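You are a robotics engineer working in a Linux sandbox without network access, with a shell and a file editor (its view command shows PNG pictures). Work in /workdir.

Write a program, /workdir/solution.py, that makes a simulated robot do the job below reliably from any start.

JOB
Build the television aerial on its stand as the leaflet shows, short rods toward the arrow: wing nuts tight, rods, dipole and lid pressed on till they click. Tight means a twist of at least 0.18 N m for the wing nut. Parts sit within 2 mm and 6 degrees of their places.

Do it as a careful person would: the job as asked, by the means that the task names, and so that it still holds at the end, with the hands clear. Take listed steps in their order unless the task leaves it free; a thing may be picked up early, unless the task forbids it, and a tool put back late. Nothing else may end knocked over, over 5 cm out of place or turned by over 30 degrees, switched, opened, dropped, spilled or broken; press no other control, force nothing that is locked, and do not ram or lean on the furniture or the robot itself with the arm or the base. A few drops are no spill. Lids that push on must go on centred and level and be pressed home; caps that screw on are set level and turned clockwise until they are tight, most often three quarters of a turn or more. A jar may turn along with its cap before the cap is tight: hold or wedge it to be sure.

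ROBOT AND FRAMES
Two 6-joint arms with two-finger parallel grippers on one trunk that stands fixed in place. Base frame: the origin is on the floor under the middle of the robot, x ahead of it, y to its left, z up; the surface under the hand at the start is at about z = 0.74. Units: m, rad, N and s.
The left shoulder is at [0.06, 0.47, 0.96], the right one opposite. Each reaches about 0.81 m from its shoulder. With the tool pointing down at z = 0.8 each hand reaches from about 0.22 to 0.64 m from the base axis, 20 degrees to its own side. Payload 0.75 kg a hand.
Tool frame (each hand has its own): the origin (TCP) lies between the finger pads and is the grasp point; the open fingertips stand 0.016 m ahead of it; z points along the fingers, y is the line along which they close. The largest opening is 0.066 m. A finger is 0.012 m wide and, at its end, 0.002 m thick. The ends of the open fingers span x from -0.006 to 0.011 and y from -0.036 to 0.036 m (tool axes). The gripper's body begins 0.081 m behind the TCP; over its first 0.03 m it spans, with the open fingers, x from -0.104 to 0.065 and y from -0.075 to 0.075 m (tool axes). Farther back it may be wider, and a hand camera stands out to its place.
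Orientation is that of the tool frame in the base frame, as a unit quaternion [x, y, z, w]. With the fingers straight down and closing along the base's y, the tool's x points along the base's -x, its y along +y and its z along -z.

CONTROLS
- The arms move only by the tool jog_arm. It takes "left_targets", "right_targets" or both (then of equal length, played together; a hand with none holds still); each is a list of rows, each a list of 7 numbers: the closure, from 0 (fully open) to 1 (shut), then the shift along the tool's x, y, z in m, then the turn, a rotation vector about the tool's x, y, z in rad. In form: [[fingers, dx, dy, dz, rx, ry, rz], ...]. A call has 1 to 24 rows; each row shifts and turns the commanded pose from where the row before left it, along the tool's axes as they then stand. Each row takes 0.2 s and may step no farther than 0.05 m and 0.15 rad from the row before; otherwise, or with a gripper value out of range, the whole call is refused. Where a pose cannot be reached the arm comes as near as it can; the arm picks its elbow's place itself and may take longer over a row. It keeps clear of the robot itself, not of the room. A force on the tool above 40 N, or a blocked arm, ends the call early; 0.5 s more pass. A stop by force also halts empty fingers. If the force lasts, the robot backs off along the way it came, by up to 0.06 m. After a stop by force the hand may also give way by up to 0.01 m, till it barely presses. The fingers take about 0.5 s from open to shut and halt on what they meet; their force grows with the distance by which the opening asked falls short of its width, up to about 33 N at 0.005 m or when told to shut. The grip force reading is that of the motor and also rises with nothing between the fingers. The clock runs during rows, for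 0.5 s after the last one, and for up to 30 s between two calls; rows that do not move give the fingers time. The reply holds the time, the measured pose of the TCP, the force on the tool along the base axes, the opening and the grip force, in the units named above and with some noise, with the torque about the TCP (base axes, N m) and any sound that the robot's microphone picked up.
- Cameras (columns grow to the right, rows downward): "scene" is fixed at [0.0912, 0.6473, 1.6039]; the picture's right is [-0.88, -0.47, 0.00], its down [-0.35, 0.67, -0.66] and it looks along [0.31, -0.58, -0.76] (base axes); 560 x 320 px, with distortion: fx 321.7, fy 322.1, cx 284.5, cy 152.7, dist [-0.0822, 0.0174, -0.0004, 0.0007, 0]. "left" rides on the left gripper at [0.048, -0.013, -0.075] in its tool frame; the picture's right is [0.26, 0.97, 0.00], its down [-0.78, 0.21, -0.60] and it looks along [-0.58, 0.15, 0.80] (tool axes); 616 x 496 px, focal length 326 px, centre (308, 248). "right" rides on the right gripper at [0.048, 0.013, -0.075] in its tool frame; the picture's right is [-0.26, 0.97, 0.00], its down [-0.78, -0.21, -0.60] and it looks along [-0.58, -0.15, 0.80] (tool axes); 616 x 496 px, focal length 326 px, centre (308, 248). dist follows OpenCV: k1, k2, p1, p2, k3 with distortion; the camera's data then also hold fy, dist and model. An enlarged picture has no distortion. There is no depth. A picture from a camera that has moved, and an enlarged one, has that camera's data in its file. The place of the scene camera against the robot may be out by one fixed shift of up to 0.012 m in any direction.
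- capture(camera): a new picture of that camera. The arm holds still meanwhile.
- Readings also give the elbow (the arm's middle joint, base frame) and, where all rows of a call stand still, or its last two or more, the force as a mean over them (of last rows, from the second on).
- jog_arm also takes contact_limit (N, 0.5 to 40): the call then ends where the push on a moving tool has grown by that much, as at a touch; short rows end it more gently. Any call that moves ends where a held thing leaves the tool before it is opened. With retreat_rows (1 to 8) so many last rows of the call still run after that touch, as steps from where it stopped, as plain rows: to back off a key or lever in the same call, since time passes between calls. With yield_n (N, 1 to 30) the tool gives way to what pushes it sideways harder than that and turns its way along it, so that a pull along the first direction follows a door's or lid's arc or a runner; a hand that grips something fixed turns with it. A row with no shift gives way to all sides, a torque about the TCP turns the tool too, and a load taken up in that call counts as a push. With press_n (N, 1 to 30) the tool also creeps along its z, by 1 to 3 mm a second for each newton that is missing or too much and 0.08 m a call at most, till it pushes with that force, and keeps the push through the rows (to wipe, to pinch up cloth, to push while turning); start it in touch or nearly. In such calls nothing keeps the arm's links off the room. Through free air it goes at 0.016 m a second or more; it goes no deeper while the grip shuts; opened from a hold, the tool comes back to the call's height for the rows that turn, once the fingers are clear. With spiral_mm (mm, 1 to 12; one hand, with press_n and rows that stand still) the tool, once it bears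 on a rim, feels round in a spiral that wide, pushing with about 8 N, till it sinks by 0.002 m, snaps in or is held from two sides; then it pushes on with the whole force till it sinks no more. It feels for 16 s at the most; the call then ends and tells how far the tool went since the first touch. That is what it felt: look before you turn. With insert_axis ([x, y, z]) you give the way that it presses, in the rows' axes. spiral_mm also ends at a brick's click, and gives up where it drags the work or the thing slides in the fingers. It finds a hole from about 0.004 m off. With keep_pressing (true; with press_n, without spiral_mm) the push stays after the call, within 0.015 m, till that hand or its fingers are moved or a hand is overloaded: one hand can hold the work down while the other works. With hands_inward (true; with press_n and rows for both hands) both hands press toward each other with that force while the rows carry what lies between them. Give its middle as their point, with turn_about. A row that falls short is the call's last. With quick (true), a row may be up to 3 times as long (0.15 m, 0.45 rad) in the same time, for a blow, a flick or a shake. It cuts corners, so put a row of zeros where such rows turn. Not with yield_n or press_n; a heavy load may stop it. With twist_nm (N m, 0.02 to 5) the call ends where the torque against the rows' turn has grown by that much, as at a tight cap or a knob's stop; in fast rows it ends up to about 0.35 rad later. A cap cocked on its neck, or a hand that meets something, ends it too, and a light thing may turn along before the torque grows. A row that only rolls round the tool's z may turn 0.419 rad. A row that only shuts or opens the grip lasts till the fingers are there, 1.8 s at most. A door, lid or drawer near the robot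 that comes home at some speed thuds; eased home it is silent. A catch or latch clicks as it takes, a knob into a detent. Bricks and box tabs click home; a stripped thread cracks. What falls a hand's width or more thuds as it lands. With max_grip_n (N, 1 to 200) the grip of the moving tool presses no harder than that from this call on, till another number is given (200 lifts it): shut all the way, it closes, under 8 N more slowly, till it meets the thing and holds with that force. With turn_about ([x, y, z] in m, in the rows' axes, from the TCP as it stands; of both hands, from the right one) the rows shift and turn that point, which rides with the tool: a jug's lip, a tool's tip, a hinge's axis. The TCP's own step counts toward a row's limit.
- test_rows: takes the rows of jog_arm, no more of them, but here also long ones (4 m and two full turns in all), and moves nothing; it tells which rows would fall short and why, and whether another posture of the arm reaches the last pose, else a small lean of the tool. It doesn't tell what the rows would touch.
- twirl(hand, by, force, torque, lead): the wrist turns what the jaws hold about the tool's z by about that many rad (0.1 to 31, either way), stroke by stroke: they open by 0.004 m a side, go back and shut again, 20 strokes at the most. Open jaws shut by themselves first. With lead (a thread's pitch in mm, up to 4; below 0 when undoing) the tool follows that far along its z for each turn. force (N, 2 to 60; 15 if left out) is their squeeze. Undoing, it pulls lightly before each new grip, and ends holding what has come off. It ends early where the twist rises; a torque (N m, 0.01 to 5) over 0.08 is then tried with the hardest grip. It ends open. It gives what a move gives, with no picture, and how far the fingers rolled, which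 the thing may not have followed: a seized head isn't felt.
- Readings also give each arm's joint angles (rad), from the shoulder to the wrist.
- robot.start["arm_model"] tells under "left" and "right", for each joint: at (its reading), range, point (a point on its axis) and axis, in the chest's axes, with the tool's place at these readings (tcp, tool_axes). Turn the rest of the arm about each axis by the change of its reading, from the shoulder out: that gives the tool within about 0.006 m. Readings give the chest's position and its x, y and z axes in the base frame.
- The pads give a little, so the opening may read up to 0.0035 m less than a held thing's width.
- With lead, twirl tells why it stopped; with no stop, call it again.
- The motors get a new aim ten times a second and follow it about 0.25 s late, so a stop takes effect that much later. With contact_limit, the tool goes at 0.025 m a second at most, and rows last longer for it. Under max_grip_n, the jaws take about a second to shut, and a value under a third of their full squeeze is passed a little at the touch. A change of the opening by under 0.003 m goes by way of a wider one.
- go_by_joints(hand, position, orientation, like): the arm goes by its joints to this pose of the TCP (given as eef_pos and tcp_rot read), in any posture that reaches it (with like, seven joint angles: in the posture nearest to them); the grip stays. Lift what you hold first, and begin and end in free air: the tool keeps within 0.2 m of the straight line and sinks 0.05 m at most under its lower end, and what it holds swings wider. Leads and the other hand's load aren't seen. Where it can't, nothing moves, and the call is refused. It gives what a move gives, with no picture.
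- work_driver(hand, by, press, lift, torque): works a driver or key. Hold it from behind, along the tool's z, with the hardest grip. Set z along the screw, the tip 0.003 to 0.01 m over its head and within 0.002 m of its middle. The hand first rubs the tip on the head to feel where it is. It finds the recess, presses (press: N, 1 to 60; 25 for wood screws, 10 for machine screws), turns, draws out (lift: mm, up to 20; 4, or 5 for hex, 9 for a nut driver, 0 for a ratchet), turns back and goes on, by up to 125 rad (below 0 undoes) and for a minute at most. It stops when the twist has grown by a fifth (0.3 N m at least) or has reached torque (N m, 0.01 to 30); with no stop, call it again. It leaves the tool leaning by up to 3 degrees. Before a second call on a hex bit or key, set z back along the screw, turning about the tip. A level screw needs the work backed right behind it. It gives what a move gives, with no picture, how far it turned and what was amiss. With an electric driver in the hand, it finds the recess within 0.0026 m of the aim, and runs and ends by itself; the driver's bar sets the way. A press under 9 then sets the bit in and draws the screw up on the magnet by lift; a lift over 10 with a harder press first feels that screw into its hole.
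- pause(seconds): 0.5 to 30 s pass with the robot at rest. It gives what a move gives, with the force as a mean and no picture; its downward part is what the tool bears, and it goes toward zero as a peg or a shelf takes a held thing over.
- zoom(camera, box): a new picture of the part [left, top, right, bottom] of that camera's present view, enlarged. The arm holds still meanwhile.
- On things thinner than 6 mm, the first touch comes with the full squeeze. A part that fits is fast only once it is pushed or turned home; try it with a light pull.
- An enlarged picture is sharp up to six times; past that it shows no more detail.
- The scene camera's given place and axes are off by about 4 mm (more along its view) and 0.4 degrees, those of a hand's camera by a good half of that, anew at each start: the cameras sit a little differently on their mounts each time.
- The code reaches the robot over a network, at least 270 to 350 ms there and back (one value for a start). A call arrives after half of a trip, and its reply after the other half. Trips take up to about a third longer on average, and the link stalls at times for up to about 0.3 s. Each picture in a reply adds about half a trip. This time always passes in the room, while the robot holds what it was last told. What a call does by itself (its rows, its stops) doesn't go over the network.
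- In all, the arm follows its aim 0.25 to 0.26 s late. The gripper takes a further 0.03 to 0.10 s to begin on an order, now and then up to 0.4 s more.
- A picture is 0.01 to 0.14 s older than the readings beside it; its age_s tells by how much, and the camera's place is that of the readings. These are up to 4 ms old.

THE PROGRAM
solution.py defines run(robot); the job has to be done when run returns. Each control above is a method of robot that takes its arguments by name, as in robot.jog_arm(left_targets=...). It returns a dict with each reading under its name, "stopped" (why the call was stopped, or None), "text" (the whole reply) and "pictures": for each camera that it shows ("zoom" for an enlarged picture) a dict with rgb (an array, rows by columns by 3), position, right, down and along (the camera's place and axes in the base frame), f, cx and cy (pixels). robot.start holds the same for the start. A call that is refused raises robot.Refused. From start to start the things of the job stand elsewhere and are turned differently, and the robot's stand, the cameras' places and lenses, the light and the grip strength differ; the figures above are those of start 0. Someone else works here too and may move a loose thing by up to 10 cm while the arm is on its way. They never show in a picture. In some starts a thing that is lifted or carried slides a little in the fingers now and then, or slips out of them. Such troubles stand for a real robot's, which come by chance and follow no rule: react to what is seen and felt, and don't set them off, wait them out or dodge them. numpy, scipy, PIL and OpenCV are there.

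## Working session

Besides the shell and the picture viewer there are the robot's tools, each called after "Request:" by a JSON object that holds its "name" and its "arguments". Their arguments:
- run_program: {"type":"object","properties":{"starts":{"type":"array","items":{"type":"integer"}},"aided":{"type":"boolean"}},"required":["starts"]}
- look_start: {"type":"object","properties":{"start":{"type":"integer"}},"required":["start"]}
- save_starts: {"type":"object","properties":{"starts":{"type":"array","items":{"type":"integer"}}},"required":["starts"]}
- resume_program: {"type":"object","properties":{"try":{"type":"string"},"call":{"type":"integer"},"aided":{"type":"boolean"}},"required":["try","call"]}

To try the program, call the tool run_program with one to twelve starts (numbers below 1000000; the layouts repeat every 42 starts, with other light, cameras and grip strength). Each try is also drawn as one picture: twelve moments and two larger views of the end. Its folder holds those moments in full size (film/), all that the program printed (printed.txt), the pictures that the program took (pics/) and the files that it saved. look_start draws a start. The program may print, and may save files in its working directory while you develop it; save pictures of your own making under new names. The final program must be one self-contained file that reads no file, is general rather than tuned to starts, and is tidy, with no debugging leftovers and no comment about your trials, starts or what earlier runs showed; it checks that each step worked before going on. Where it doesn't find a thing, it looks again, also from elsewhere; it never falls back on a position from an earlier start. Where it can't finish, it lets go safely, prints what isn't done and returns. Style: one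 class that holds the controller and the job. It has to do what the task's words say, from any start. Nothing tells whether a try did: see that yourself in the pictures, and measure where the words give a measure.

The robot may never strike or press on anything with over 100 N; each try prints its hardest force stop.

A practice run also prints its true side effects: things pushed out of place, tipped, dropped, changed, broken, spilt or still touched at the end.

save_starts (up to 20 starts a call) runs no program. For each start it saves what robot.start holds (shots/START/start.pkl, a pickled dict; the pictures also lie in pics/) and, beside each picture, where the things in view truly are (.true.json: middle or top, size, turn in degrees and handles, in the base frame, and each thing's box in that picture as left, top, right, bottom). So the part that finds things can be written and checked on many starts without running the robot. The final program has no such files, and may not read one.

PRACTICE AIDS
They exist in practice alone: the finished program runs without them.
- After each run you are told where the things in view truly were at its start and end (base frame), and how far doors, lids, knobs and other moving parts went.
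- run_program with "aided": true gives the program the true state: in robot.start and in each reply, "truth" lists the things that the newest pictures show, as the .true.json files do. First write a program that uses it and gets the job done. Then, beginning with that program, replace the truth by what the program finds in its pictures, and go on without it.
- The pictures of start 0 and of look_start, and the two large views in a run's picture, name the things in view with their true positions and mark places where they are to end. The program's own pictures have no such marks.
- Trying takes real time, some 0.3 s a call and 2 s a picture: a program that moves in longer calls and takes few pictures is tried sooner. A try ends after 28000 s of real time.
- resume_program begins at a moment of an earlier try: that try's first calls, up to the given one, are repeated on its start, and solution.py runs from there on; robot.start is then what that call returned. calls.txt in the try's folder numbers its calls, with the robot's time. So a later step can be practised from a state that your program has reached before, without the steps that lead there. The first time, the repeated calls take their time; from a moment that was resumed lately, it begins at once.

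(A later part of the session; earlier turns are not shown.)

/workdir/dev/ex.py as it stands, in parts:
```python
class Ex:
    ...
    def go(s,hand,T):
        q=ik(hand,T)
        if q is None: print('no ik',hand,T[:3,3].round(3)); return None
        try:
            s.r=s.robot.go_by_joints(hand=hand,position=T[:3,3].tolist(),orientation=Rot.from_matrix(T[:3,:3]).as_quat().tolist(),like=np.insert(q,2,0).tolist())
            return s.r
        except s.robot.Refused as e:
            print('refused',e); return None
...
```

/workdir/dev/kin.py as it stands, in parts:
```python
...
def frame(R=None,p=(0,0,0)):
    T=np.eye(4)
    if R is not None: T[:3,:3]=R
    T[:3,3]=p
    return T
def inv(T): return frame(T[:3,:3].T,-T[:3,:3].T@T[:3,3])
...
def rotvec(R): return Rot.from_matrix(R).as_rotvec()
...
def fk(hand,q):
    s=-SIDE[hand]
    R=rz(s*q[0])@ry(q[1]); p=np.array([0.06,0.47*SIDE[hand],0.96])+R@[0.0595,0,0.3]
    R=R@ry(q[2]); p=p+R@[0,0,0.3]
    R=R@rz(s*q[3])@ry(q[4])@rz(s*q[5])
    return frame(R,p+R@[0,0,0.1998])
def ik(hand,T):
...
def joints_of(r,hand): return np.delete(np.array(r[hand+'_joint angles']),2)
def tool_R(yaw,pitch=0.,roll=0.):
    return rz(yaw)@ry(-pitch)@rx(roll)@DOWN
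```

View /workdir/start0/pics/000_scene.png

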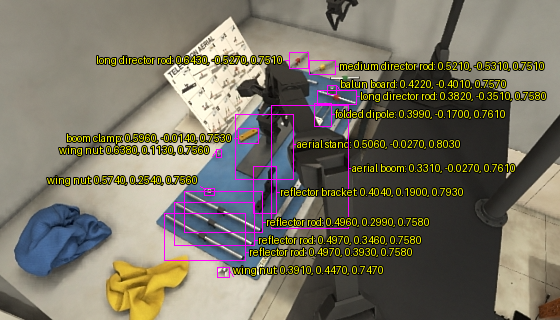

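```bash
cd /workdir; ls runs/009_start1 runs/008_start1 runs/008_start1/pics | head -80; cat dev/exp4.py; cat shots/0/pics/000_scene.true.json | head -c 2500; head -c 1500 runs/009_start1/calls.txt
```

```text
runs/008_start1:
arrow.png
arrow_f.png
bal2.png
bal2_f.png
booml0.png
booml0_f.png
booml1.png
booml1_f.png
boomr0.png
boomr0_f.png
boomr1.png
boomr1_f.png
boomr2.png
boomr2_f.png
brk4.png
brk4_f.png
brk5.png
brk5_f.png
brk6.png
brk6_f.png
calls.txt
dip4.png
dip4_f.png
dipe.png
dipe_f.png
f0_f.png
f100_f.png
f30_f.png
f50_f.png
f75_f.png
f90_f.png
film
film.png
g1.png
g2.png
g2b.png
g3.png
g3b.png
g4.png
lid2.png
lid2_f.png
log.pkl
ov1_f.png
ov2_f.png
pics
printed.txt
solution.py

runs/008_start1/pics:
000_left.json
000_left.png
000_right.json
000_right.png
000_scene.json
000_scene.png
005_zoom.json
005_zoom.png
007_zoom.json
007_zoom.png
008_zoom.json
008_zoom.png
011_zoom.json
011_zoom.png
013_zoom.json
013_zoom.png
015_zoom.json
015_zoom.png
021_right.json
021_right.png
023_right.json
023_right.png
026_right.json
026_right.png
028_right.json
028_right.png
030_right.json
030_right.png
033_right.json
033_right.png

def run(robot):
    e=Ex(robot); rng=np.random.default_rng(0); log=[]
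    hand='left'; cmd=[None]
    def play(Ts,**kw):
        rows=[]
        for T in Ts:
            D=inv(cmd[0])@T; rows.append([0.5,*D[:3,3],*rotvec(D[:3,:3])]); cmd[0]=T
        e.r=robot.jog_arm(**{hand+'_targets':np.array(rows).tolist()},**kw); return pose_of(e.r,hand)
    for base in (frame(tool_R(-0.3,0.15),[0.47,0.1,0.9]),frame(tool_R(0.5,0),[0.42,0.3,0.9])):
        e.go(hand,base); cmd[0]=base; log.append(('go',base,base,e.r))
        for mode in ('plain','dither','dither2'):
            for k in range(5):
                goal=frame(None,rng.uniform(-.012,.012,3))@base
                aim=ik(hand,goal)
                for it in range(5):
                    if mode=='plain': path=[fk(hand,aim)]
                    else:
                        amp=np.array([.008,.012,.012,.02,.02,.02])*(1 if mode=='dither' else .5)
                        path=[fk(hand,aim+a*amp) for a in (1,-.8,.6,-.45,.3,-.15,0)]
                    T=play(path); log.append((mode,goal,cmd[0],e.r))
                    aim=aim+(ik(hand,goal)-ik(hand,T))
                e.r=robot.pause(seconds=3); log.append(('pause',goal,cmd[0],e.r))
    pickle.dump(log,open('log.pkl','wb'))
{"time_s": 0.0, "things": [{"name": "aerial stand", "centre": [0.506, -0.027, 0.803], "size": [0.34, 0.085, 0.112], "yaw": -91.0, "tilt": 0, "foot_top_z": [0.747, 0.859], "box": [235, 114, 293, 179]}, {"name": "aerial boom", "centre": [0.331, -0.027, 0.761], "size": [0.585, 0.015, 0.028], "yaw": -91.0, "tilt": 0, "foot_top_z": [0.747, 0.775], "box": [271, 105, 348, 228]}, {"name": "boom clamp", "centre": [0.596, -0.014, 0.753], "size": [0.076, 0.022, 0.012], "yaw": 66.0, "tilt": 0, "foot_top_z": [0.747, 0.759], "box": [238, 128, 258, 143]}, {"name": "reflector bracket", "centre": [0.404, 0.19, 0.793], "size": [0.111, 0.022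, 0.093], "yaw": -91.0, "tilt": 0, "foot_top_z": [0.747, 0.84], "box": [253, 166, 276, 213]}, {"name": "balun board", "centre": [0.422, -0.401, 0.757], "size": [0.028, 0.038, 0.02], "yaw": 11.0, "tilt": 0, "foot_top_z": [0.747, 0.767], "box": [327, 85, 336, 94]}, {"name": "wing nut", "centre": [0.638, 0.113, 0.756], "size": [0.032, 0.015, 0.019], "yaw": -73.0, "tilt": 0, "foot_top_z": [0.747, 0.766], "box": [216, 149, 221, 157]}, {"name": "wing nut", "centre": [0.574, 0.254, 0.756], "size": [0.032, 0.015, 0.019], "yaw": 33.0, "tilt": 0, "foot_top_z": [0.747, 0.766], "box": [204, 188, 214, 195]}, {"name": "wing nut", "centre": [0.391, 0.447, 0.747], "size": [0.032, 0.015, 0.019], "yaw": -179.0, "tilt": 90, "foot_top_z": [0.734, 0.76], "box": [217, 267, 229, 277]}, {"name": "folded dipole", "centre": [0.399, -0.17, 0.761], "size": [0.044, 0.257, 0.028], "yaw": -1.0, "tilt": 0, "foot_top_z": [0.747, 0.775], "box": [314, 103, 331, 126]}, {"name": "dipole lid", "centre": [0.567, -0.281, 0.759], "size": [0.044, 0.054, 0.024], "yaw": -44.0, "tilt": 0, "foot_top_z": [0.747, 0.771]}, {"name": "reflector rod", "centre": [0.497, 0.393, 0.758], "size": [0.014, 0.278, 0.023], "yaw": -91.0, "tilt": 0, "foot_top_z": [0.747, 0.77], "box": [164, 213, 245, 260]}, {"name": "reflector rod", "centre": [0.497, 0.346, 0.758], "size": [0.014, 0.278, 0.023], "yaw": -91.0, "tilt": 0, "foot_top_z": [0.747, 0.77], "box": [174, 202, 254, 245]}, {"name": "reflector rod", "centre": [0.496, 0.299, 0.758], "size": [0.014, 0.278, 0.023], "yaw": -91.0, "tilt": 0, "foot_top_z": [0.747, 0.77], "box": [184, 191, 262, 232]}, {"name": "long director rod", "centre": [0.382, -0.351, 0.758], "size": [0.014, 0.168, 0.023], "yaw": -91.0, "tilt": 0, "foot_top_z": [0.747, 0.77], "box": [317, 90, 356, 104]}, {"name":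 "long director rod", "centre": [0.643, -0.527, 0.751], "size": [0.0141 1.4 s go_by_joints
2 3.0 s jog_arm
3 4.0 s jog_arm
4 5.0 s jog_arm
5 6.1 s jog_arm
6 7.2 s jog_arm
7 11.1 s pause
8 12.1 s jog_arm
9 13.2 s jog_arm
10 14.2 s jog_arm
11 15.3 s jog_arm
12 16.4 s jog_arm
13 20.3 s pause
14 21.4 s jog_arm
15 22.4 s jog_arm
16 23.5 s jog_arm
17 24.6 s jog_arm
18 25.6 s jog_arm
19 29.5 s pause
20 30.5 s jog_arm
21 31.6 s jog_arm
22 32.7 s jog_arm
23 33.8 s jog_arm
24 34.9 s jog_arm
25 38.8 s pause
26 40.0 s jog_arm
27 41.1 s jog_arm
28 42.3 s jog_arm
29 43.3 s jog_arm
30 44.4 s jog_arm
31 48.2 s pause
32 50.5 s jog_arm
33 52.7 s jog_arm
34 55.0 s jog_arm
35 57.3 s jog_arm
36 59.5 s jog_arm
37 63.4 s pause
38 65.6 s jog_arm
39 67.8 s jog_arm
40 70.3 s jog_arm
41 72.5 s jog_arm
42 74.8 s jog_arm
43 78.6 s pause
44 80.9 s jog_arm
45 83.5 s jog_arm
46 85.8 s jog_arm
47 88.1 s jog_arm
48 90.4 s jog_arm
49 94.2 s pause
50 96.4 s jog_arm
51 98.8 s jog_arm
52 101.0 s jog_arm
53 103.3 s jog_arm
54 105.5 s jog_arm
55 109.5 s pause
56 111.8 s jog_arm
57 114.0 s jog_arm
58 116.3 s jog_arm
59 118.6 s jog_arm
60 120.8 s jog_arm
61 124.7 s pause
62 127.0 s jog_arm
63 129.3 s jog_arm
64 131.5 s jog_arm
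65 133.8 s jog_arm
66 136.0 s jog_arm
67 139.9 s pause
68 142.1 s jog_arm
69 144.4 s jog_arm
70 146.6 s jog_arm
71 149.0 s jog_arm
72 151.2 s jog_arm
73 155.1 s pause
74 157.4 s jog_arm
75 159.7 s jog_arm
76 162.0 s jog_arm
77 164.2 s jog_arm
78 166.6 s jog_arm
79 170.4 s pause
80 172.7 s jog_arm
81 174.9 s jog_arm
82 177.2 s jog_arm
83 179.5 s jog_arm
84 181.7 s
```

```bash
cd /workdir/dev; cat > exp5.py <<'EOF'

def which(robot):
    for n in range(20):
        s=pickle.load(open(f'/workdir/shots/{n}/start.pkl','rb'))
        if np.abs(s['pictures']['scene']['position']-np.array(robot.start['pictures']['scene']['position'])).max()<1e-6: return n
def run(robot):
    e=Ex(robot); log=[]; n=which(robot)
    hand='left'; cmd=[None]
    def play(qs,tag,**kw):
        rows=[]
        for q in qs:
            T=fk(hand,q); D=inv(cmd[0])@T; rows.append([0.5,*D[:3,3],*rotvec(D[:3,:3])]); cmd[0]=T
        e.r=robot.jog_arm(**{hand+'_targets':np.array(rows).tolist()},**kw); log.append((tag,qs[-1].copy(),e.r))
    base=frame(tool_R(-0.3,0.1),[0.45,0.15,0.93])
    e.go(hand,base); cmd[0]=base; q=ik(hand,base); log.append(('go',q.copy(),e.r))
    js={1:[1],2:[2],3:[0,4],4:[3,5]}[n]
    for j in js:
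        st={0:.002,1:.005,2:.004,3:.003,4:.003,5:.003}[j]; m=16 if j in (1,2) else 9
        for sg in (1,-1,1):
            for k in range(m):
                q[j]+=sg*st; play([q],f'j{j}')
            for k in range(2):
                e.r=robot.pause(seconds=2); log.append(('pause',q.copy(),e.r))
        for sg in (-1,1):
            play([q+np.eye(6)[j]*sg*st*m*k/4 for k in range(1,5)],'big'); q[j]+=sg*st*m
            play([q],'still')
    pickle.dump(log,open('log.pkl','wb'))
EOF
cat kin.py ex.py exp5.py > ../solution.py; python -c "
import pickle;l=pickle.load(open('/workdir/runs/009_start1/log.pkl','rb'));print(l[3][3])"
```

```text
{'stopped': None, 'text': "time_s: 5.0\nleft_eef_pos: [0.4735, 0.0933, 0.8867]\nleft_tcp_rot: [0.148, 0.986, -0.012, 0.073]\nleft_force: [-5.0, 6.3, -0.9]\nleft_ft_torque: [-0.12, -0.06, 0.0]\nleft_gripper_width: 0.0331\nleft_gripper_force: 0.0\nleft_joint angles: [0.761, 0.707, 0.0, 1.082, -0.068, 1.22, 0.482]\nleft_elbow: [0.2331, 0.3044, 1.1471]\nright_eef_pos: [0.3248, -0.1424, 1.0536]\nright_tcp_rot: [-0.002, 1.0, -0.005, -0.003]\nright_force: [-0.7, -0.4, -0.5]\nright_ft_torque: [0.09, -0.05, 0.01]\nright_gripper_width: 0.0662\nright_gripper_force: 0.1\nright_joint angles: [0.892, 0.22, 0.0, 1.306, -0.002, 1.627, 0.888]\nright_elbow: [0.1391, -0.376, 1.2402]\nleft joints allow a turn about the tool's z of: [3.491, -2.443]\nchest position: [0.0001, -0.0, 0.9599]\nchest axes: [[1.0, 0.0, 0.0], [0.0, 1.0, 0.0], [0.0, 0.0, 1.0]]", 'time_s': 5.0, 'left_eef_pos': [0.4735, 0.0933, 0.8867], 'left_tcp_rot': [0.148, 0.986, -0.012, 0.073], 'left_force': [-5.0, 6.3, -0.9], 'left_ft_torque': [-0.12, -0.06, 0.0], 'left_gripper_width': 0.0331, 'left_gripper_force': 0.0, 'left_joint angles': [0.761, 0.707, 0.0, 1.082, -0.068, 1.22, 0.482], 'left_elbow':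 [0.2331, 0.3044, 1.1471], 'right_eef_pos': [0.3248, -0.1424, 1.0536], 'right_tcp_rot': [-0.002, 1.0, -0.005, -0.003], 'right_force': [-0.7, -0.4, -0.5], 'right_ft_torque': [0.09, -0.05, 0.01], 'right_gripper_width': 0.0662, 'right_gripper_force': 0.1, 'right_joint angles': [0.892, 0.22, 0.0, 1.306, -0.002, 1.627, 0.888], 'right_elbow': [0.1391, -0.376, 1.2402], "left joints allow a turn about the tool's z of": [3.491, -2.443], 'chest position': [0.0001, -0.0, 0.9599], 'chest axes': [[1.0, 0.0, 0.0], [0.0, 1.0, 0.0], [0.0, 0.0, 1.0]], 'pictures': {}}
```

Request:
{"name": "run_program", "arguments": {"starts": [1,2,3,4]}}

```text
start 1: the program ran to its end; ended at 76 s after 59 calls; force stops 0; side effects: none; picture: runs/010_start1/film.png
truly, at the start (base frame, m): aerial stand middle [0.51, 0.015, 0.803], turned -90.0 degrees; aerial boom middle [0.335, 0.013, 0.761], turned -90.0 degrees; boom clamp middle [0.49, 0.24, 0.753], turned -161.0 degrees; reflector bracket middle [0.405, 0.23, 0.793], turned -90.0 degrees; balun board middle [0.623, -0.064, 0.757], turned -87.0 degrees; wing nut middle [0.584, 0.257, 0.756], turned 63.0 degrees; wing nut middle [0.592, 0.043, 0.756], turned -69.0 degrees; wing nut middle [0.633, 0.119, 0.756], turned 167.0 degrees; folded dipole middle [0.405, -0.13, 0.761], turned 0.0 degrees; dipole lid middle [0.55, -0.252, 0.759], turned 134.0 degrees; reflector rod middle [0.44, 0.486, 0.747], turned 92.0 degrees; reflector rod middle [0.495, 0.388, 0.758], turned -90.0 degrees; reflector rod middle [0.495, 0.341, 0.758], turned -90.0 degrees; long director rod middle [0.39, -0.311, 0.758], turned -90.0 degrees; long director rod middle [0.547, -0.448, 0.751], turned -128.0 degrees; medium director rod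 middle [0.39, -0.358, 0.758], turned -90.0 degrees
truly, at the end (base frame, m): aerial stand middle [0.51, 0.015, 0.803], turned -90.0 degrees; aerial boom middle [0.335, 0.013, 0.761], turned -90.0 degrees; boom clamp middle [0.49, 0.24, 0.753], turned -161.0 degrees; reflector bracket middle [0.405, 0.23, 0.793], turned -90.0 degrees; balun board middle [0.623, -0.064, 0.757], turned -87.0 degrees; wing nut middle [0.584, 0.257, 0.756], turned 63.0 degrees; wing nut middle [0.592, 0.043, 0.756], turned -69.0 degrees; wing nut middle [0.633, 0.119, 0.756], turned 167.0 degrees; folded dipole middle [0.405, -0.13, 0.761], turned 0.0 degrees; dipole lid middle [0.55, -0.252, 0.759], turned 134.0 degrees; reflector rod middle [0.44, 0.486, 0.747], turned 92.0 degrees; reflector rod middle [0.495, 0.388, 0.758], turned -90.0 degrees; reflector rod middle [0.495, 0.341, 0.758], turned -90.0 degrees; long director rod middle [0.39, -0.311, 0.758], turned -90.0 degrees; long director rod middle [0.547, -0.448, 0.751], turned -128.0 degrees; medium director rod middle [0.39, -0.358, 0.758], turned -90.0 degrees

start 2: the program ran to its end; ended at 75 s after 59 calls; force stops 0; side effects: none; picture: runs/010_start2/film.png
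truly, at the start (base frame, m): aerial stand middle [0.46, 0.115, 0.803], turned -90.0 degrees; aerial boom middle [0.285, 0.113, 0.761], turned -90.0 degrees; boom clamp middle [0.337, 0.207, 0.753], turned -95.0 degrees; reflector bracket middle [0.355, 0.33, 0.793], turned -90.0 degrees; balun board middle [0.585, 0.104, 0.757], turned -14.0 degrees; wing nut middle [0.542, 0.171, 0.756], turned -105.0 degrees; wing nut middle [0.588, 0.338, 0.756], turned 28.0 degrees; wing nut middle [0.416, 0.372, 0.756], turned 33.0 degrees; folded dipole middle [0.355, -0.03, 0.761], turned 0.0 degrees; dipole lid middle [0.578, -0.057, 0.759], turned -175.0 degrees; reflector rod middle [0.406, 0.58, 0.751], turned -90.0 degrees; reflector rod middle [0.466, 0.525, 0.758], turned 96.0 degrees; reflector rod middle [0.445, 0.441, 0.758], turned -90.0 degrees; long director rod middle [0.34, -0.211, 0.758], turned -90.0 degrees; long director rod middle [0.614, -0.214, 0.751], turned -3.0 degrees; medium director rod middle [0.36, -0.251, 0.758], turned -94.0 degrees
truly, at the end (base frame, m): aerial stand middle [0.46, 0.115, 0.803], turned -90.0 degrees; aerial boom middle [0.285, 0.113, 0.761], turned -90.0 degrees; boom clamp middle [0.337, 0.207, 0.753], turned -95.0 degrees; reflector bracket middle [0.355, 0.33, 0.793], turned -90.0 degrees; balun board middle [0.585, 0.104, 0.757], turned -14.0 degrees; wing nut middle [0.542, 0.171, 0.756], turned -105.0 degrees; wing nut middle [0.588, 0.338, 0.756], turned 28.0 degrees; wing nut middle [0.416, 0.372, 0.756], turned 33.0 degrees; folded dipole middle [0.355, -0.03, 0.761], turned 0.0 degrees; dipole lid middle [0.578, -0.057, 0.759], turned -175.0 degrees; reflector rod middle [0.406, 0.58, 0.751], turned -90.0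 degrees; reflector rod middle [0.466, 0.525, 0.758], turned 96.0 degrees; reflector rod middle [0.445, 0.441, 0.758], turned -90.0 degrees; long director rod middle [0.34, -0.211, 0.758], turned -90.0 degrees; long director rod middle [0.614, -0.214, 0.751], turned -3.0 degrees; medium director rod middle [0.36, -0.251, 0.758], turned -94.0 degrees

start 3: the program ran to its end; ended at 102 s after 75 calls; force stops 0; side effects: none; picture: runs/010_start3/film.png
truly, at the start (base frame, m): aerial stand middle [0.46, 0.015, 0.803], turned -90.0 degrees; aerial boom middle [0.285, 0.013, 0.761], turned -90.0 degrees; boom clamp middle [0.355, 0.09, 0.753], turned -90.0 degrees; reflector bracket middle [0.355, 0.23, 0.793], turned -90.0 degrees; balun board middle [0.582, -0.206, 0.757], turned -100.0 degrees; wing nut middle [0.486, 0.292, 0.756], turned 89.0 degrees; wing nut middle [0.595, 0.178, 0.756], turned -116.0 degrees; wing nut middle [0.534, -0.047, 0.756], turned -32.0 degrees; folded dipole middle [0.357, -0.098, 0.761], turned 7.0 degrees; dipole lid middle [0.551, -0.133, 0.759], turned 150.0 degrees; reflector rod middle [0.445, 0.435, 0.758], turned -90.0 degrees; reflector rod middle [0.469, 0.378, 0.758], turned -89.0 degrees; reflector rod middle [0.445, 0.341, 0.758], turned -90.0 degrees; long director rod middle [0.434, -0.272, 0.758], turned -88.0 degrees; long director rod middle [0.51, -0.38, 0.758], turned 108.0 degrees; medium director rod middle [0.34, -0.358, 0.758], turned -90.0 degrees
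truly, at the end (base frame, m): aerial stand middle [0.46, 0.015, 0.803], turned -90.0 degrees; aerial boom middle [0.285, 0.013, 0.761], turned -90.0 degrees; boom clamp middle [0.355, 0.09, 0.753], turned -90.0 degrees; reflector bracket middle [0.355, 0.23, 0.793], turned -90.0 degrees; balun board middle [0.582, -0.206, 0.757], turned -100.0 degrees; wing nut middle [0.486, 0.292, 0.756], turned 89.0 degrees; wing nut middle [0.595, 0.178, 0.756], turned -116.0 degrees; wing nut middle [0.534, -0.047, 0.756], turned -32.0 degrees; folded dipole middle [0.357, -0.098, 0.761], turned 7.0 degrees; dipole lid middle [0.551, -0.133, 0.759], turned 150.0 degrees; reflector rod middle [0.445, 0.435, 0.758], turned -90.0 degrees; reflector rod middle [0.469, 0.378, 0.758], turned -89.0 degrees; reflector rod middle [0.445, 0.341, 0.758], turned -90.0 degrees; long director rod middle [0.434, -0.272, 0.758], turned -88.0 degrees; long director rod middle [0.51, -0.38, 0.758], turned 108.0 degrees; medium director rod middle [0.34, -0.358, 0.758], turned -90.0 degrees

start 4: the program ran to its end; ended at 101 s after 75 calls; force stops 0; side effects: none; picture: runs/010_start4/film.png
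truly, at the start (base frame, m): aerial stand middle [0.51, 0.065, 0.803], turned -90.0 degrees; aerial boom middle [0.335, 0.063, 0.761], turned -90.0 degrees; boom clamp middle [0.597, 0.108, 0.753], turned -81.0 degrees; reflector bracket middle [0.405, 0.28, 0.793], turned -90.0 degrees; balun board middle [0.494, -0.489, 0.75], turned 91.0 degrees; wing nut middle [0.429, 0.092, 0.756], turned -143.0 degrees; wing nut middle [0.636, 0.25, 0.756], turned 37.0 degrees; folded dipole middle [0.405, -0.08, 0.761], turned 0.0 degrees; dipole lid middle [0.615, -0.047, 0.759], turned -155.0 degrees; reflector rod middle [0.495, 0.485, 0.758], turned -90.0 degrees; reflector rod middle [0.495, 0.438, 0.758], turned -90.0 degrees; reflector rod middle [0.427, 0.535, 0.751], turned 91.0 degrees; long director rod middle [0.39, -0.261, 0.758], turned -90.0 degrees; long director rod middle [0.644, -0.373, 0.758], turned -41.0 degrees; medium director rod middle [0.482, -0.306, 0.758], turned 81.0 degrees; medium director rod middle [0.371, -0.469, 0.751], turned 86.0 degrees
truly, at the end (base frame, m): aerial stand middle [0.51, 0.065, 0.803], turned -90.0 degrees; aerial boom middle [0.335, 0.063, 0.761], turned -90.0 degrees; boom clamp middle [0.597, 0.108, 0.753], turned -81.0 degrees; reflector bracket middle [0.405, 0.28, 0.793], turned -90.0 degrees; balun board middle [0.494, -0.489, 0.75], turned 91.0 degrees; wing nut middle [0.429, 0.092, 0.756], turned -143.0 degrees; wing nut middle [0.636, 0.25, 0.756], turned 37.0 degrees; folded dipole middle [0.405, -0.08, 0.761], turned 0.0 degrees; dipole lid middle [0.615, -0.047, 0.759], turned -155.0 degrees; reflector rod middle [0.495, 0.485, 0.758], turned -90.0 degrees; reflector rod middle [0.495, 0.438,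 0.758], turned -90.0 degrees; reflector rod middle [0.427, 0.535, 0.751], turned 91.0 degrees; long director rod middle [0.39, -0.261, 0.758], turned -90.0 degrees; long director rod middle [0.644, -0.373, 0.758], turned -41.0 degrees; medium director rod middle [0.482, -0.306, 0.758], turned 81.0 degrees; medium director rod middle [0.371, -0.469, 0.751], turned 86.0 degrees
```

```bash
cd /workdir/dev; cat > k5.py <<'EOF'
exec(open('tool.py').read())
import sys
def qof(r,hand='left'):
    # joints from reading, refined by position
    q=joints_of(r,hand); p=np.array(r[hand+'_eef_pos'])
    return q
for n in sys.argv[1:]:
    l=pickle.load(open(f'/workdir/runs/010_start{n}/log.pkl','rb'))
    q0=l[0][1]
    print('start',n)
    for tag,q,r in l:
        qq=qof(r)
        print(f'{tag:6s}',np.round((q-q0)*1e3).astype(int),'lag',np.round((qq-q)*1e3).astype(int),'pos',np.round((np.array(r['left_eef_pos'])-[.45,.15,.93])*1e3,1),r['left_force'])
EOF
python k5.py 1 2 | cut -c1-150
```

```text
start 1
go     [0 0 0 0 0 0] lag [ 2  1 20  1  2  8] pos [-5.6  2.4 -7. ] [-4.0, 4.2, -0.3]
j1     [0 5 0 0 0 0] lag [ 0  7 10  1  4  3] pos [-3.2  1.9 -8.8] [-5.8, 5.1, -2.3]
j1     [ 0 10  0  0  0  0] lag [ 0  2 10  1  2  3] pos [-3.   1.8 -9.3] [-2.8, 1.3, 1.6]
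j1     [ 0 15  0  0  0  0] lag [ 0  0 10  1 -5  3] pos [ -2.    0.8 -10.6] [-1.0, 0.3, 1.3]
j1     [ 0 20  0  0  0  0] lag [ 0  4 10  1  0  3] pos [ -2.9   1.8 -15.2] [-2.5, 2.5, 0.4]
j1     [ 0 25  0  0  0  0] lag [ 0  1 10  1 -3  3] pos [ -2.4   1.4 -15.4] [0.9, -1.2, 2.5]
j1     [ 0 30  0  0  0  0] lag [ 0  6 10  1 -1  3] pos [ -3.    2.2 -21.5] [-5.3, 3.0, -0.3]
j1     [ 0 35  0  0  0  0] lag [ 0  3 10  1 -1  3] pos [ -2.9   2.3 -21.9] [-2.1, 1.0, 1.2]
j1     [ 0 40  0  0  0  0] lag [ 0  7 10  1  2  3] pos [ -3.8   3.  -26.1] [-6.2, 4.7, -1.5]
j1     [ 0 45  0  0  0  0] lag [0 3 8 1 4 3] pos [ -3.9   3.1 -27.2] [-3.1, 1.5, 1.3]
j1     [ 0 50  0  0  0  0] lag [-1  0  8  1 -3  3] pos [ -2.9   2.3 -27.7] [1.1, -0.8, 1.7]
j1     [ 0 55  0  0  0  0] lag [-1  4  8  1 -1 -2] pos [ -3.5   3.1 -32.4] [-3.2, 2.6, 0.6]
j1     [ 0 60  0  0  0  0] lag [-1 -1  8  1 -3 -2] pos [ -3.3   2.9 -32.6] [1.1, -0.7, 2.2]
j1     [ 0 65  0  0  0  0] lag [-1  4 10  1 -1 -2] pos [ -3.8   3.3 -37.4] [-3.9, 3.1, 0.5]
j1     [ 0 70  0  0  0  0] lag [-1 -1 10  1 -5 -2] pos [ -3.4   3.  -37.7] [0.8, -2.1, 2.8]
j1     [ 0 75  0  0  0  0] lag [-1  1 10  1 -5 -2] pos [ -4.    3.5 -41.1] [-1.7, 1.1, 1.3]
j1     [ 0 80  0  0  0  0] lag [-1  5 10  1 -3 -2] pos [ -4.9   4.6 -45.4] [-3.3, 2.8, 0.0]
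pause  [ 0 80  0  0  0  0] lag [-1  7 10  1 -1 -2] pos [ -4.8   4.5 -45.7] [-3.0, 2.8, 0.1]
pause  [ 0 80  0  0  0  0] lag [-1  7  8  1 -1 -2] pos [ -4.7   4.5 -45.9] [-2.8, 1.9, 0.4]
j1     [ 0 75  0  0  0  0] lag [-1 12  8  3  0 -2] pos [ -5.    4.5 -46. ] [0.0, 0.3, 0.6]
j1     [ 0 70  0  0  0  0] lag [-1 17  8  1  0 -2] pos [ -4.7   4.8 -46.1] [-0.2, 0.6, 0.4]
j1     [ 0 65  0  0  0  0] lag [-1 22  8  1  0 -2] pos [ -4.8   4.9 -46. ] [0.1, -1.6, 0.2]
j1     [ 0 60  0  0  0  0] lag [-1 27  8  1  0 -2] pos [ -4.7   4.9 -46. ] [-0.7, 0.1, -0.4]
j1     [ 0 55  0  0  0  0] lag [-1 32  8 -1  0 -2] pos [ -4.5   5.3 -45.9] [-1.3, 1.1, -1.1]
j1     [ 0 50  0  0  0  0] lag [-1 37  6 -1  0 -2] pos [ -4.5   5.2 -45.7] [3.7, -1.8, -0.6]
j1     [ 0 45  0  0  0  0] lag [-1 42  8  3  0 -2] pos [ -4.7   4.4 -45.5] [4.9, -4.3, -1.2]
j1     [ 0 40  0  0  0  0] lag [-1 40  8  3  0 -2] pos [ -4.7   4.4 -42.9] [6.2, -3.9, -1.4]
j1     [ 0 35  0  0  0  0] lag [-1 45  8  3  2 -2] pos [ -4.9   4.5 -42.5] [-1.4, 0.9, -3.1]
j1     [ 0 30  0  0  0  0] lag [-1 48  6  3  4 -2] pos [ -4.7   4.5 -41.1] [-0.5, 0.1, -2.0]
j1     [ 0 25  0  0  0  0] lag [-1 48  4  3  6 -2] pos [ -4.4   3.9 -38.4] [1.6, -2.0, -1.9]
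j1     [ 0 20  0  0  0  0] lag [-1 51  3  4  6 -2] pos [ -4.2   3.7 -37. ] [-0.3, 0.0, -2.6]
j1     [ 0 15  0  0  0  0] lag [-1 46  3  3  0 -2] pos [ -2.6   2.7 -31.4] [5.3, -4.0, -0.4]
j1     [ 0 10  0  0  0  0] lag [-1 51  3  1  2  0] pos [ -2.6   2.6 -31.2] [1.1, -1.3, -2.5]
j1     [0 5 0 0 0 0] lag [-1 49  3  1  2  0] pos [ -2.4   2.  -27.6] [3.3, -2.6, -2.0]
j1     [0 0 0 0 0 0] lag [-1 45  3  1  2  0] pos [ -2.1   2.  -23.5] [4.8, -4.3, -1.7]
pause  [0 0 0 0 0 0] lag [-1 43  4  1  2  0] pos [ -2.3   1.8 -22.8] [3.6, -3.4, -1.1]
pause  [0 0 0 0 0 0] lag [-1 41  4  1  2  0] pos [ -2.3   2.1 -22.4] [2.1, -1.9, -1.2]
j1     [0 5 0 0 0 0] lag [-1 36  4  1  0  0] pos [ -2.1   1.9 -22.2] [4.7, -4.6, 1.2]
j1     [ 0 10  0  0  0  0] lag [-1 30  4 -3 -1  1] pos [ -1.7   2.3 -22. ] [1.1, -0.3, -0.8]
j1     [ 0 15  0  0  0  0] lag [ 0 25  6 -3 -1  1] pos [ -1.8   2.2 -22. ] [2.2, -3.2, 0.7]
j1     [ 0 20  0  0  0  0] lag [ 0 20  8 -1 -3  1] pos [ -2.2   2.3 -22.7] [-0.7, 0.6, -1.0]
j1     [ 0 25  0  0  0  0] lag [-1 15  8 -1  2  1] pos [ -3.1   2.8 -22.5] [-1.7, 1.4, 0.3]
j1     [ 0 30  0  0  0  0] lag [-1 10  8 -1 -3  1] pos [ -2.4   2.  -22.5] [0.3, -0.5, 0.6]
j1     [ 0 35  0  0  0  0] lag [-1  5  8 -1  0  1] pos [ -2.8   2.5 -22.5] [0.1, 1.1, 0.5]
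j1     [ 0 40  0  0  0  0] lag [-1  0  8 -1 -1  1] pos [ -2.7   2.4 -22.8] [0.5, 0.4, 2.3]
j1     [ 0 45  0  0  0  0] lag [-1  7  8 -1  4  1] pos [ -3.7   3.4 -28.5] [-6.1, 5.8, -0.8]
j1     [ 0 50  0  0  0  0] lag [-1  2  8 -1  0  1] pos [ -3.2   2.8 -28.7] [-0.7, 0.6, 1.2]
j1     [ 0 55  0  0  0  0] lag [-1  4  8 -1 -1  1] pos [ -3.2   3.1 -32.1] [-2.3, 3.2, 0.3]
j1     [ 0 60  0  0  0  0] lag [-1  2  8 -1  0  1] pos [ -3.6   3.7 -33.8] [-2.5, 1.8, 1.2]
j1     [ 0 65  0  0  0  0] lag [-1  4  8 -1 -3  1] pos [ -3.6   3.3 -37. ] [-3.9, 1.2, -0.3]
j1     [ 0 70  0  0  0  0] lag [-1  3  8 -1  0  1] pos [ -4.1   3.9 -38.7] [-0.1, 1.8, 1.0]
j1     [ 0 75  0  0  0  0] lag [-1 -2 11 -1 -8  1] pos [ -3.8   3.6 -40.3] [-0.6, -0.2, 2.2]
j1     [ 0 80  0  0  0  0] lag [-1  0 11 -1 -3  1] pos [ -4.9   4.6 -43.5] [-1.7, 0.7, 1.5]
pause  [ 0 80  0  0  0  0] lag [-1  0 11 -1 -3  1] pos [ -5.    4.6 -44. ] [-1.0, 1.3, 1.4]
pause  [ 0 80  0  0  0  0] lag [-1  1 11 -1 -3  1] pos [ -5.1   4.5 -44.5] [-1.0, 1.1, 1.5]
big    [0 0 0 0 0 0] lag [ 0 43 11  1  0  1] pos [ -3.9   3.  -25.1] [3.0, -2.2, -0.9]
still  [0 0 0 0 0 0] lag [ 0 41 11  1  0  1] pos [ -3.7   3.  -24.3] [2.5, -3.6, -2.0]
big    [ 0 80  0  0  0  0] lag [-1 -2 10  1  0  1] pos [ -5.    4.5 -42.7] [-2.8, 2.2, -0.2]
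still  [ 0 80  0  0  0  0] lag [-1  0 10  1  0  1] pos [ -5.    4.6 -42.8] [-2.4, 1.3, 0.0]
start 2
go     [0 0 0 0 0 0] lag [-3 -1 20  1  0  8] pos [-3.6  4.3 -6.1] [-4.8, 3.6, 0.0]
j2     [0 0 4 0 0 0] lag [-1  6  6 -1  2  1] pos [-2.2  2.2 -6.2] [-3.2, 3.9, 1.0]
j2     [0 0 8 0 0 0] lag [-1  6  5 -1 -1  1] pos [-2.2  2.4 -7.2] [0.8, -1.6, 1.7]
j2     [ 0  0 12  0  0  0] lag [-1  6  5  3 -1  1] pos [-3.4  2.5 -8.4] [0.8, -0.5, 1.6]
j2     [ 0  0 16  0  0  0] lag [-1  6  8  3 -3  1] pos [ -4.6   3.7 -10.7] [2.3, -0.8, 2.1]
j2     [ 0  0 20  0  0  0] lag [ 0  6  9 -1 -5  5] pos [ -5.6   4.4 -12.5] [1.0, -0.9, 1.1]
j2     [ 0  0 24  0  0  0] lag [ 0  6  7  1 -3  5] pos [ -6.1   4.2 -12.7] [-2.1, 1.7, 0.9]
j2     [ 0  0 28  0  0  0] lag [ 0  8  4  1 -3  5] pos [ -7.    4.8 -13.9] [2.0, -1.6, 1.2]
j2     [ 0  0 32  0  0  0] lag [ 0  8  4  1  6 -2] pos [ -8.8   6.3 -14.8] [-3.8, 3.0, -0.2]
j2     [ 0  0 36  0  0  0] lag [ 0  8  2 -1  2  0] pos [ -8.5   6.8 -15.7] [0.9, -0.5, 0.9]
j2     [ 0  0 40  0  0  0] lag [ 0  8 -1  3  2  0] pos [ -9.    6.6 -16.1] [-1.9, 2.3, 0.6]
j2     [ 0  0 44  0  0  0] lag [ 0  8 -1  3  2  0] pos [-10.    7.2 -17.8] [1.8, -2.1, 1.6]
j2     [ 0  0 48  0  0  0] lag [ 0  8  5  1 -3 -2] pos [-11.4   9.3 -20.8] [0.5, 0.4, 1.2]
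j2     [ 0  0 52  0  0  0] lag [-1 10  7  1 -3 -2] pos [-11.9  10.2 -22.3] [2.6, -1.4, 2.3]
j2     [ 0  0 56  0  0  0] lag [-1 10  4 -1 -3 -2] pos [-11.9  10.7 -22.6] [0.5, -1.0, 0.7]
j2     [ 0  0 60  0  0  0] lag [-1 10  0  1 -3 -2] pos [-12.7  10.8 -23.1] [1.3, -1.9, 1.0]
j2     [ 0  0 64  0  0  0] lag [-1 10  5  1 -3 -2] pos [-14.5  12.2 -25.8] [1.9, -1.4, 1.8]
pause  [ 0  0 64  0  0  0] lag [-1 10  5 -1 -3 -2] pos [-14.5  12.6 -26.2] [-1.0, 1.1, 0.2]
pause  [ 0  0 64  0  0  0] lag [-1 10  7 -1 -3 -2] pos [-14.6  12.6 -26.1] [-0.7, 0.7, 0.2]
j2     [ 0  0 60  0  0  0] lag [-1 10  6 -1  2 -2] pos [-14.   12.4 -25. ] [-3.9, 4.1, -0.4]
j2     [ 0  0 56  0  0  0] lag [-1 10  6 -1  2 -2] pos [-13.7  11.7 -24.1] [-6.1, 3.7, -1.3]
j2     [ 0  0 52  0  0  0] lag [-1 12  5 -1  4 -2] pos [-13.   11.3 -22.9] [-4.7, 3.7, -0.3]
j2     [ 0  0 48  0  0  0] lag [-1 12  4 -1  6 -2] pos [-11.8  10.5 -21.3] [-4.3, 4.4, -0.4]
j2     [ 0  0 44  0  0  0] lag [-1 12  2 -1  7 -2] pos [-10.7   9.6 -19.5] [-3.2, 2.7, 0.2]
j2     [ 0  0 40  0  0  0] lag [-1 12  3 -1  7 -2] pos [-10.2   9.1 -19. ] [-5.3, 4.5, -0.4]
j2     [ 0  0 36  0  0  0] lag [-1 12  5  1  4 -2] pos [ -9.7   8.1 -18.5] [-1.5, -0.1, 0.0]
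j2     [ 0  0 32  0  0  0] lag [-1 12  9  1  2 -2] pos [ -9.3   7.7 -18.3] [-4.9, 3.8, -1.2]
j2     [ 0  0 28  0  0  0] lag [-1 12  3  1  6 -4] pos [ -7.6   6.4 -15.7] [-5.7, 4.1, -1.3]
j2     [ 0  0 24  0  0  0] lag [-1 12  5  1  7 -4] pos [ -7.4   6.2 -15.2] [-4.7, 3.4, -0.1]
j2     [ 0  0 20  0  0  0] lag [-1 13  9 -1  2 -4] pos [ -6.1   5.7 -15.1] [0.1, 0.3, 1.6]
j2     [ 0  0 16  0  0  0] lag [-1 13 13 -1  0 -4] pos [ -6.1   5.6 -15.1] [-3.4, 2.2, -1.7]
j2     [ 0  0 12  0  0  0] lag [-1 13 10  1  4 -4] pos [ -5.    4.5 -13. ] [-1.4, 1.7, 0.0]
j2     [0 0 8 0 0 0] lag [-1 13  9  3  4 -6] pos [ -4.2   3.6 -11.8] [-4.8, 3.8, -1.6]
j2     [0 0 4 0 0 0] lag [-1 13  9  1  2 -4] pos [ -3.    3.  -10.8] [0.2, 0.3, 0.7]
j2     [0 0 0 0 0 0] lag [-1 13 13  1  2 -4] pos [ -3.    3.  -10.8] [-0.5, 0.5, 0.6]
pause  [0 0 0 0 0 0] lag [-1 13 13  1  2 -4] pos [ -2.7   2.8 -10.6] [-1.4, 1.8, -0.5]
pause  [0 0 0 0 0 0] lag [-1 13 11  1  2 -4] pos [ -2.5   2.7 -10.3] [-2.4, 2.3, -1.3]
j2     [0 0 4 0 0 0] lag [-1 13  7  1 -1 -4] pos [ -2.2   2.5 -10.2] [2.5, -1.5, 1.4]
j2     [0 0 8 0 0 0] lag [-1 13  3  1 -1 -4] pos [ -2.3   2.5 -10.5] [2.7, -0.3, 1.7]
j2     [ 0  0 12  0  0  0] lag [-1 13  3 -1 -1 -4] pos [ -2.7   3.5 -11.6] [-1.7, 1.7, -0.5]
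j2     [ 0  0 16  0  0  0] lag [-1 13  1 -3 -1 -4] pos [ -2.9   3.6 -11.9] [2.1, -1.8, 1.4]
j2     [ 0  0 20  0  0  0] lag [-1 13 -3  1  0 -4] pos [ -3.5   3.3 -12.2] [-0.2, 0.5, -0.1]
j2     [ 0  0 24  0  0  0] lag [-1 13 -4  1  0 -4] pos [ -4.3   4.2 -13.2] [1.4, -1.4, 1.5]
j2     [ 0  0 28  0  0  0] lag [-1 15  4 -1 -3 -4] pos [ -6.4   6.2 -17.4] [2.3, -1.5, 1.2]
j2     [ 0  0 32  0  0  0] lag [-1 15 11 -1 -7 -4] pos [ -7.7   7.5 -20.2] [3.6, -2.3, 0.3]
j2     [ 0  0 36  0  0  0] lag [-1 15  7 -3  0 -2] pos [ -8.9   8.4 -20.4] [-2.1, 1.4, -0.3]
j2     [ 0  0 40  0  0  0] lag [-1 15  5 -3 -1 -2] pos [ -9.    8.4 -20.9] [2.8, -2.0, 1.3]
j2     [ 0  0 44  0  0  0] lag [-1 15  1 -1  4 -2] pos [-10.5   8.9 -21.2] [-1.4, 1.5, 0.1]
j2     [ 0  0 48  0  0  0] lag [ 0 15 -2 -1  2 -2] pos [-10.5   8.8 -21.7] [2.3, -1.8, 1.7]
j2     [ 0  0 52  0  0  0] lag [ 0 15 -2 -3  0 -2] pos [-10.7   9.6 -22.4] [-0.2, -0.3, 0.6]
j2     [ 0  0 56  0  0  0] lag [ 0 15 -3  1  0 -2] pos [-12.   10.1 -23.7] [-0.3, 0.3, 0.3]
j2     [ 0  0 60  0  0  0] lag [ 0 15 -3  1  2 -2] pos [-12.7  10.6 -24.8] [2.6, -1.2, 0.3]
j2     [ 0  0 64  0  0  0] lag [ 0 15 -5 -1  2  0] pos [-13.1  11.3 -25.4] [1.9, -2.2, 0.2]
pause  [ 0  0 64  0  0  0] lag [ 0 15 -4 -1  2  0] pos [-13.5  11.5 -26. ] [1.9, -1.3, 0.9]
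pause  [ 0  0 64  0  0  0] lag [ 0 15 -2 -1  2  0] pos [-13.9  11.8 -26.5] [0.6, -1.1, 0.1]
big    [0 0 0 0 0 0] lag [ 0 15 11 -1  4  0] pos [ -3.3   2.5 -11.1] [-3.9, 2.7, -1.6]
still  [0 0 0 0 0 0] lag [ 0 15 10 -1  4  0] pos [ -3.1   2.3 -10.9] [-2.4, 2.3, -1.2]
big    [ 0  0 64  0  0  0] lag [ 0 15  5 -1 -1  0] pos [-15.2  12.6 -28.8] [1.3, -1.4, 0.5]
still  [ 0  0 64  0  0  0] lag [ 0 15  5 -1 -1  0] pos [-15.2  12.6 -28.9] [-0.8, 0.4, 0.0]
```

```bash
cd /workdir/dev; python k5.py 3 | cut -c1-150 | awk 'NR<40 || NR%2==0'
```

```text
start 3
go     [0 0 0 0 0 0] lag [ 4  5 -2  1  9 10] pos [-2.4 -1.  -2.4] [1.6, -0.9, 2.5]
j0     [2 0 0 0 0 0] lag [ 2  6 -1 -3  6  3] pos [-1.8 -0.3 -3.4] [0.9, -1.5, 2.0]
j0     [4 0 0 0 0 0] lag [ 0  6 -1 -3  6  3] pos [-1.9 -0.2 -3.8] [1.7, -0.3, 1.6]
j0     [6 0 0 0 0 0] lag [ 0  8 -1 -3  6  3] pos [-2.3 -0.8 -4. ] [-0.4, -0.5, 1.7]
j0     [8 0 0 0 0 0] lag [-2  8  1 -3  6  5] pos [-2.8 -1.3 -4.2] [0.1, 0.1, 2.1]
j0     [10  0  0  0  0  0] lag [-3  8  4  1  0 -2] pos [-3.3 -2.1 -5.5] [2.0, -1.7, 1.8]
j0     [12  0  0  0  0  0] lag [-5  8  4  1  0 -2] pos [-3.4 -2.1 -5.8] [1.8, -1.5, 2.4]
j0     [14  0  0  0  0  0] lag [-5  8  4  1 -1 -2] pos [-3.9 -2.7 -6. ] [1.4, -0.5, 1.9]
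j0     [16  0  0  0  0  0] lag [-5  8  6  1 -1 -2] pos [-5.  -3.6 -6.2] [-1.2, 1.0, 0.5]
j0     [18  0  0  0  0  0] lag [-2  8  6 -3 -1  0] pos [-6.3 -4.8 -6.4] [-1.0, 1.1, 0.0]
pause  [18  0  0  0  0  0] lag [-2 10  6 -3  0  0] pos [-6.7 -5.2 -6.7] [-2.4, 1.7, 0.2]
pause  [18  0  0  0  0  0] lag [ 0 10  6 -3  0  0] pos [-6.4 -5.4 -6.9] [-0.7, 1.6, 0.1]
j0     [16  0  0  0  0  0] lag [ 2 10  6 -3  0  0] pos [-6.5 -5.4 -6.9] [-2.6, 4.1, -1.1]
j0     [14  0  0  0  0  0] lag [ 0 10  4  1  0 -6] pos [-6.1 -4.9 -7. ] [0.7, -0.4, 0.6]
j0     [12  0  0  0  0  0] lag [ 2 10  6  1  0  0] pos [-6.1 -4.8 -7.3] [2.6, -2.5, 1.0]
j0     [10  0  0  0  0  0] lag [ 3 12  6  1 -1  0] pos [-5.6 -4.3 -7.7] [0.6, -1.2, 1.4]
j0     [8 0 0 0 0 0] lag [ 5 12  6  1 -1  0] pos [-5.4 -3.5 -7.8] [0.3, -1.2, 1.4]
j0     [6 0 0 0 0 0] lag [ 3 12  6  1 -1  0] pos [-4.6 -2.7 -7.8] [0.6, -0.2, 1.4]
j0     [4 0 0 0 0 0] lag [ 3 12  8 -1 -1  0] pos [-3.8 -1.4 -7.8] [0.7, -1.1, 1.7]
j0     [2 0 0 0 0 0] lag [ 4 12  8 -1 -1  1] pos [-3.3 -0.7 -8.2] [0.0, -1.0, 0.2]
j0     [0 0 0 0 0 0] lag [ 4 12  8 -1 -1  1] pos [-2.7  0.  -8.1] [1.3, -1.0, 0.8]
pause  [0 0 0 0 0 0] lag [ 4 12  8 -1 -1  1] pos [-2.6  0.3 -8.5] [0.7, -0.8, 0.6]
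pause  [0 0 0 0 0 0] lag [ 2 12 10 -1 -1  1] pos [-2.9  0.4 -8.9] [-0.7, -0.4, 0.3]
j0     [2 0 0 0 0 0] lag [ 0 12 10 -1 -1  1] pos [-2.8  0.5 -8.9] [-0.6, 0.2, 0.1]
j0     [4 0 0 0 0 0] lag [-2 12 10 -1 -3  1] pos [-2.8  0.5 -9. ] [-0.4, 0.3, 1.0]
j0     [6 0 0 0 0 0] lag [-4 12 10 -1 -3  1] pos [-2.8  0.5 -9. ] [-0.2, 1.9, -0.3]
j0     [8 0 0 0 0 0] lag [-2 12 10 -1 -3  1] pos [-3.4 -0.6 -9.1] [-1.8, 1.5, -1.2]
j0     [10  0  0  0  0  0] lag [-3 12  8 -1 -1  1] pos [-4.  -1.5 -8.9] [-0.1, 1.3, 0.9]
j0     [12  0  0  0  0  0] lag [-3 13  8 -1 -1  1] pos [-4.9 -2.2 -9.1] [-0.7, 2.3, 0.9]
j0     [14  0  0  0  0  0] lag [-1 13  8 -1 -1  3] pos [-5.5 -2.9 -9.1] [-1.1, 2.3, 0.1]
j0     [16  0  0  0  0  0] lag [-2 13  8 -3 -1  3] pos [-6.2 -4.  -9. ] [-1.2, 1.2, 0.0]
j0     [18  0  0  0  0  0] lag [-2 13  8 -3 -1  3] pos [-6.5 -4.7 -9. ] [-0.5, 1.7, 0.3]
pause  [18  0  0  0  0  0] lag [-2 13  8 -3 -1  3] pos [-6.6 -4.9 -9. ] [-0.8, 1.3, 0.1]
pause  [18  0  0  0  0  0] lag [ 0 13  8 -3 -1  3] pos [-6.7 -5.1 -9. ] [-1.2, 0.4, 0.1]
big    [0 0 0 0 0 0] lag [ 4 13  8 -3 -1  1] pos [-2.7 -0.3 -9.3] [-0.6, -0.5, -0.5]
still  [0 0 0 0 0 0] lag [ 4 13  8 -3 -1  1] pos [-2.7 -0.2 -9.4] [0.1, -0.6, 0.4]
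big    [18  0  0  0  0  0] lag [-4 13  8 -1 -1  3] pos [-6.4 -4.5 -9.6] [-0.8, 1.0, -1.0]
still  [18  0  0  0  0  0] lag [-4 13  8  1 -1  0] pos [-6.5 -4.6 -9.7] [0.5, -0.3, -0.1]
j4     [18  0  0  0  3  0] lag [-4 13  8  1 -4  0] pos [-6.6 -4.6 -9.8] [0.1, 0.2, 0.3]
j4     [18  0  0  0  9  0] lag [ -2  13  11  -1 -10   1] pos [ -7.7  -4.  -10.7] [2.8, -1.9, 1.2]
j4     [18  0  0  0 15  0] lag [-2 15 10  1 -2  1] pos [ -9.6  -2.9 -10.4] [-3.2, 2.8, -1.2]
j4     [18  0  0  0 21  0] lag [-2 15  8  1 -8  1] pos [ -9.6  -2.9 -10.4] [0.0, -0.2, 0.7]
j4     [18  0  0  0 27  0] lag [ 0 15  8 -3 -6  3] pos [-10.6  -1.9 -10.3] [-0.7, 1.6, 0.2]
pause  [18  0  0  0 27  0] lag [ 0 15  8 -4 -4  3] pos [-11.   -2.1 -10.3] [-1.5, 1.1, 0.3]
j4     [18  0  0  0 21  0] lag [ 2 15  8 -4  2  3] pos [-11.4  -2.2 -10.5] [-3.5, 2.8, -0.7]
j4     [18  0  0  0 15  0] lag [ 2 15  8 -4  8  3] pos [-11.   -2.5 -10.4] [-2.3, 2.7, -0.7]
j4     [18  0  0  0  9  0] lag [ 2 15  8 -3  2  3] pos [ -9.4  -4.3 -10.3] [0.6, -0.5, 1.5]
j4     [18  0  0  0  3  0] lag [ 2 15  8 -3  6  3] pos [ -9.2  -4.4 -10.3] [-0.9, 0.6, 0.3]
pause  [18  0  0  0  0  0] lag [ 2 17  6 -3  7  3] pos [ -8.7  -4.8 -10.1] [-1.1, 0.5, 0.5]
j4     [18  0  0  0  3  0] lag [ 2 17  6 -3  1  3] pos [ -8.4  -5.1 -10.4] [0.6, -0.4, 1.3]
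j4     [18  0  0  0  9  0] lag [ 2 17  8 -3 -5  3] pos [ -8.3  -5.  -10.6] [1.4, -0.7, 0.7]
j4     [18  0  0  0 15  0] lag [ 2 17  8 -1 -1  3] pos [-10.1  -3.6 -10.8] [-2.7, 2.5, -0.7]
j4     [18  0  0  0 21  0] lag [ 0 17  8 -1 -5  3] pos [-10.   -3.6 -10.7] [0.6, -1.1, -0.5]
j4     [18  0  0  0 27  0] lag [ 0 17  8 -1  0  3] pos [-12.   -1.9 -11.1] [-3.0, 2.5, -1.9]
pause  [18  0  0  0 27  0] lag [ 0 17  4  1  3  3] pos [-11.4  -2.  -10.6] [-2.3, 1.6, -0.3]
still  [18  0  0  0  0  0] lag [ 0 17  4  1  7  0] pos [ -8.2  -5.6 -10.2] [-0.4, 0.1, 0.3]
still  [18  0  0  0 27  0] lag [ 0 17  4  1  0  0] pos [-11.1  -2.5 -10.7] [-0.8, 0.7, -1.3]
```

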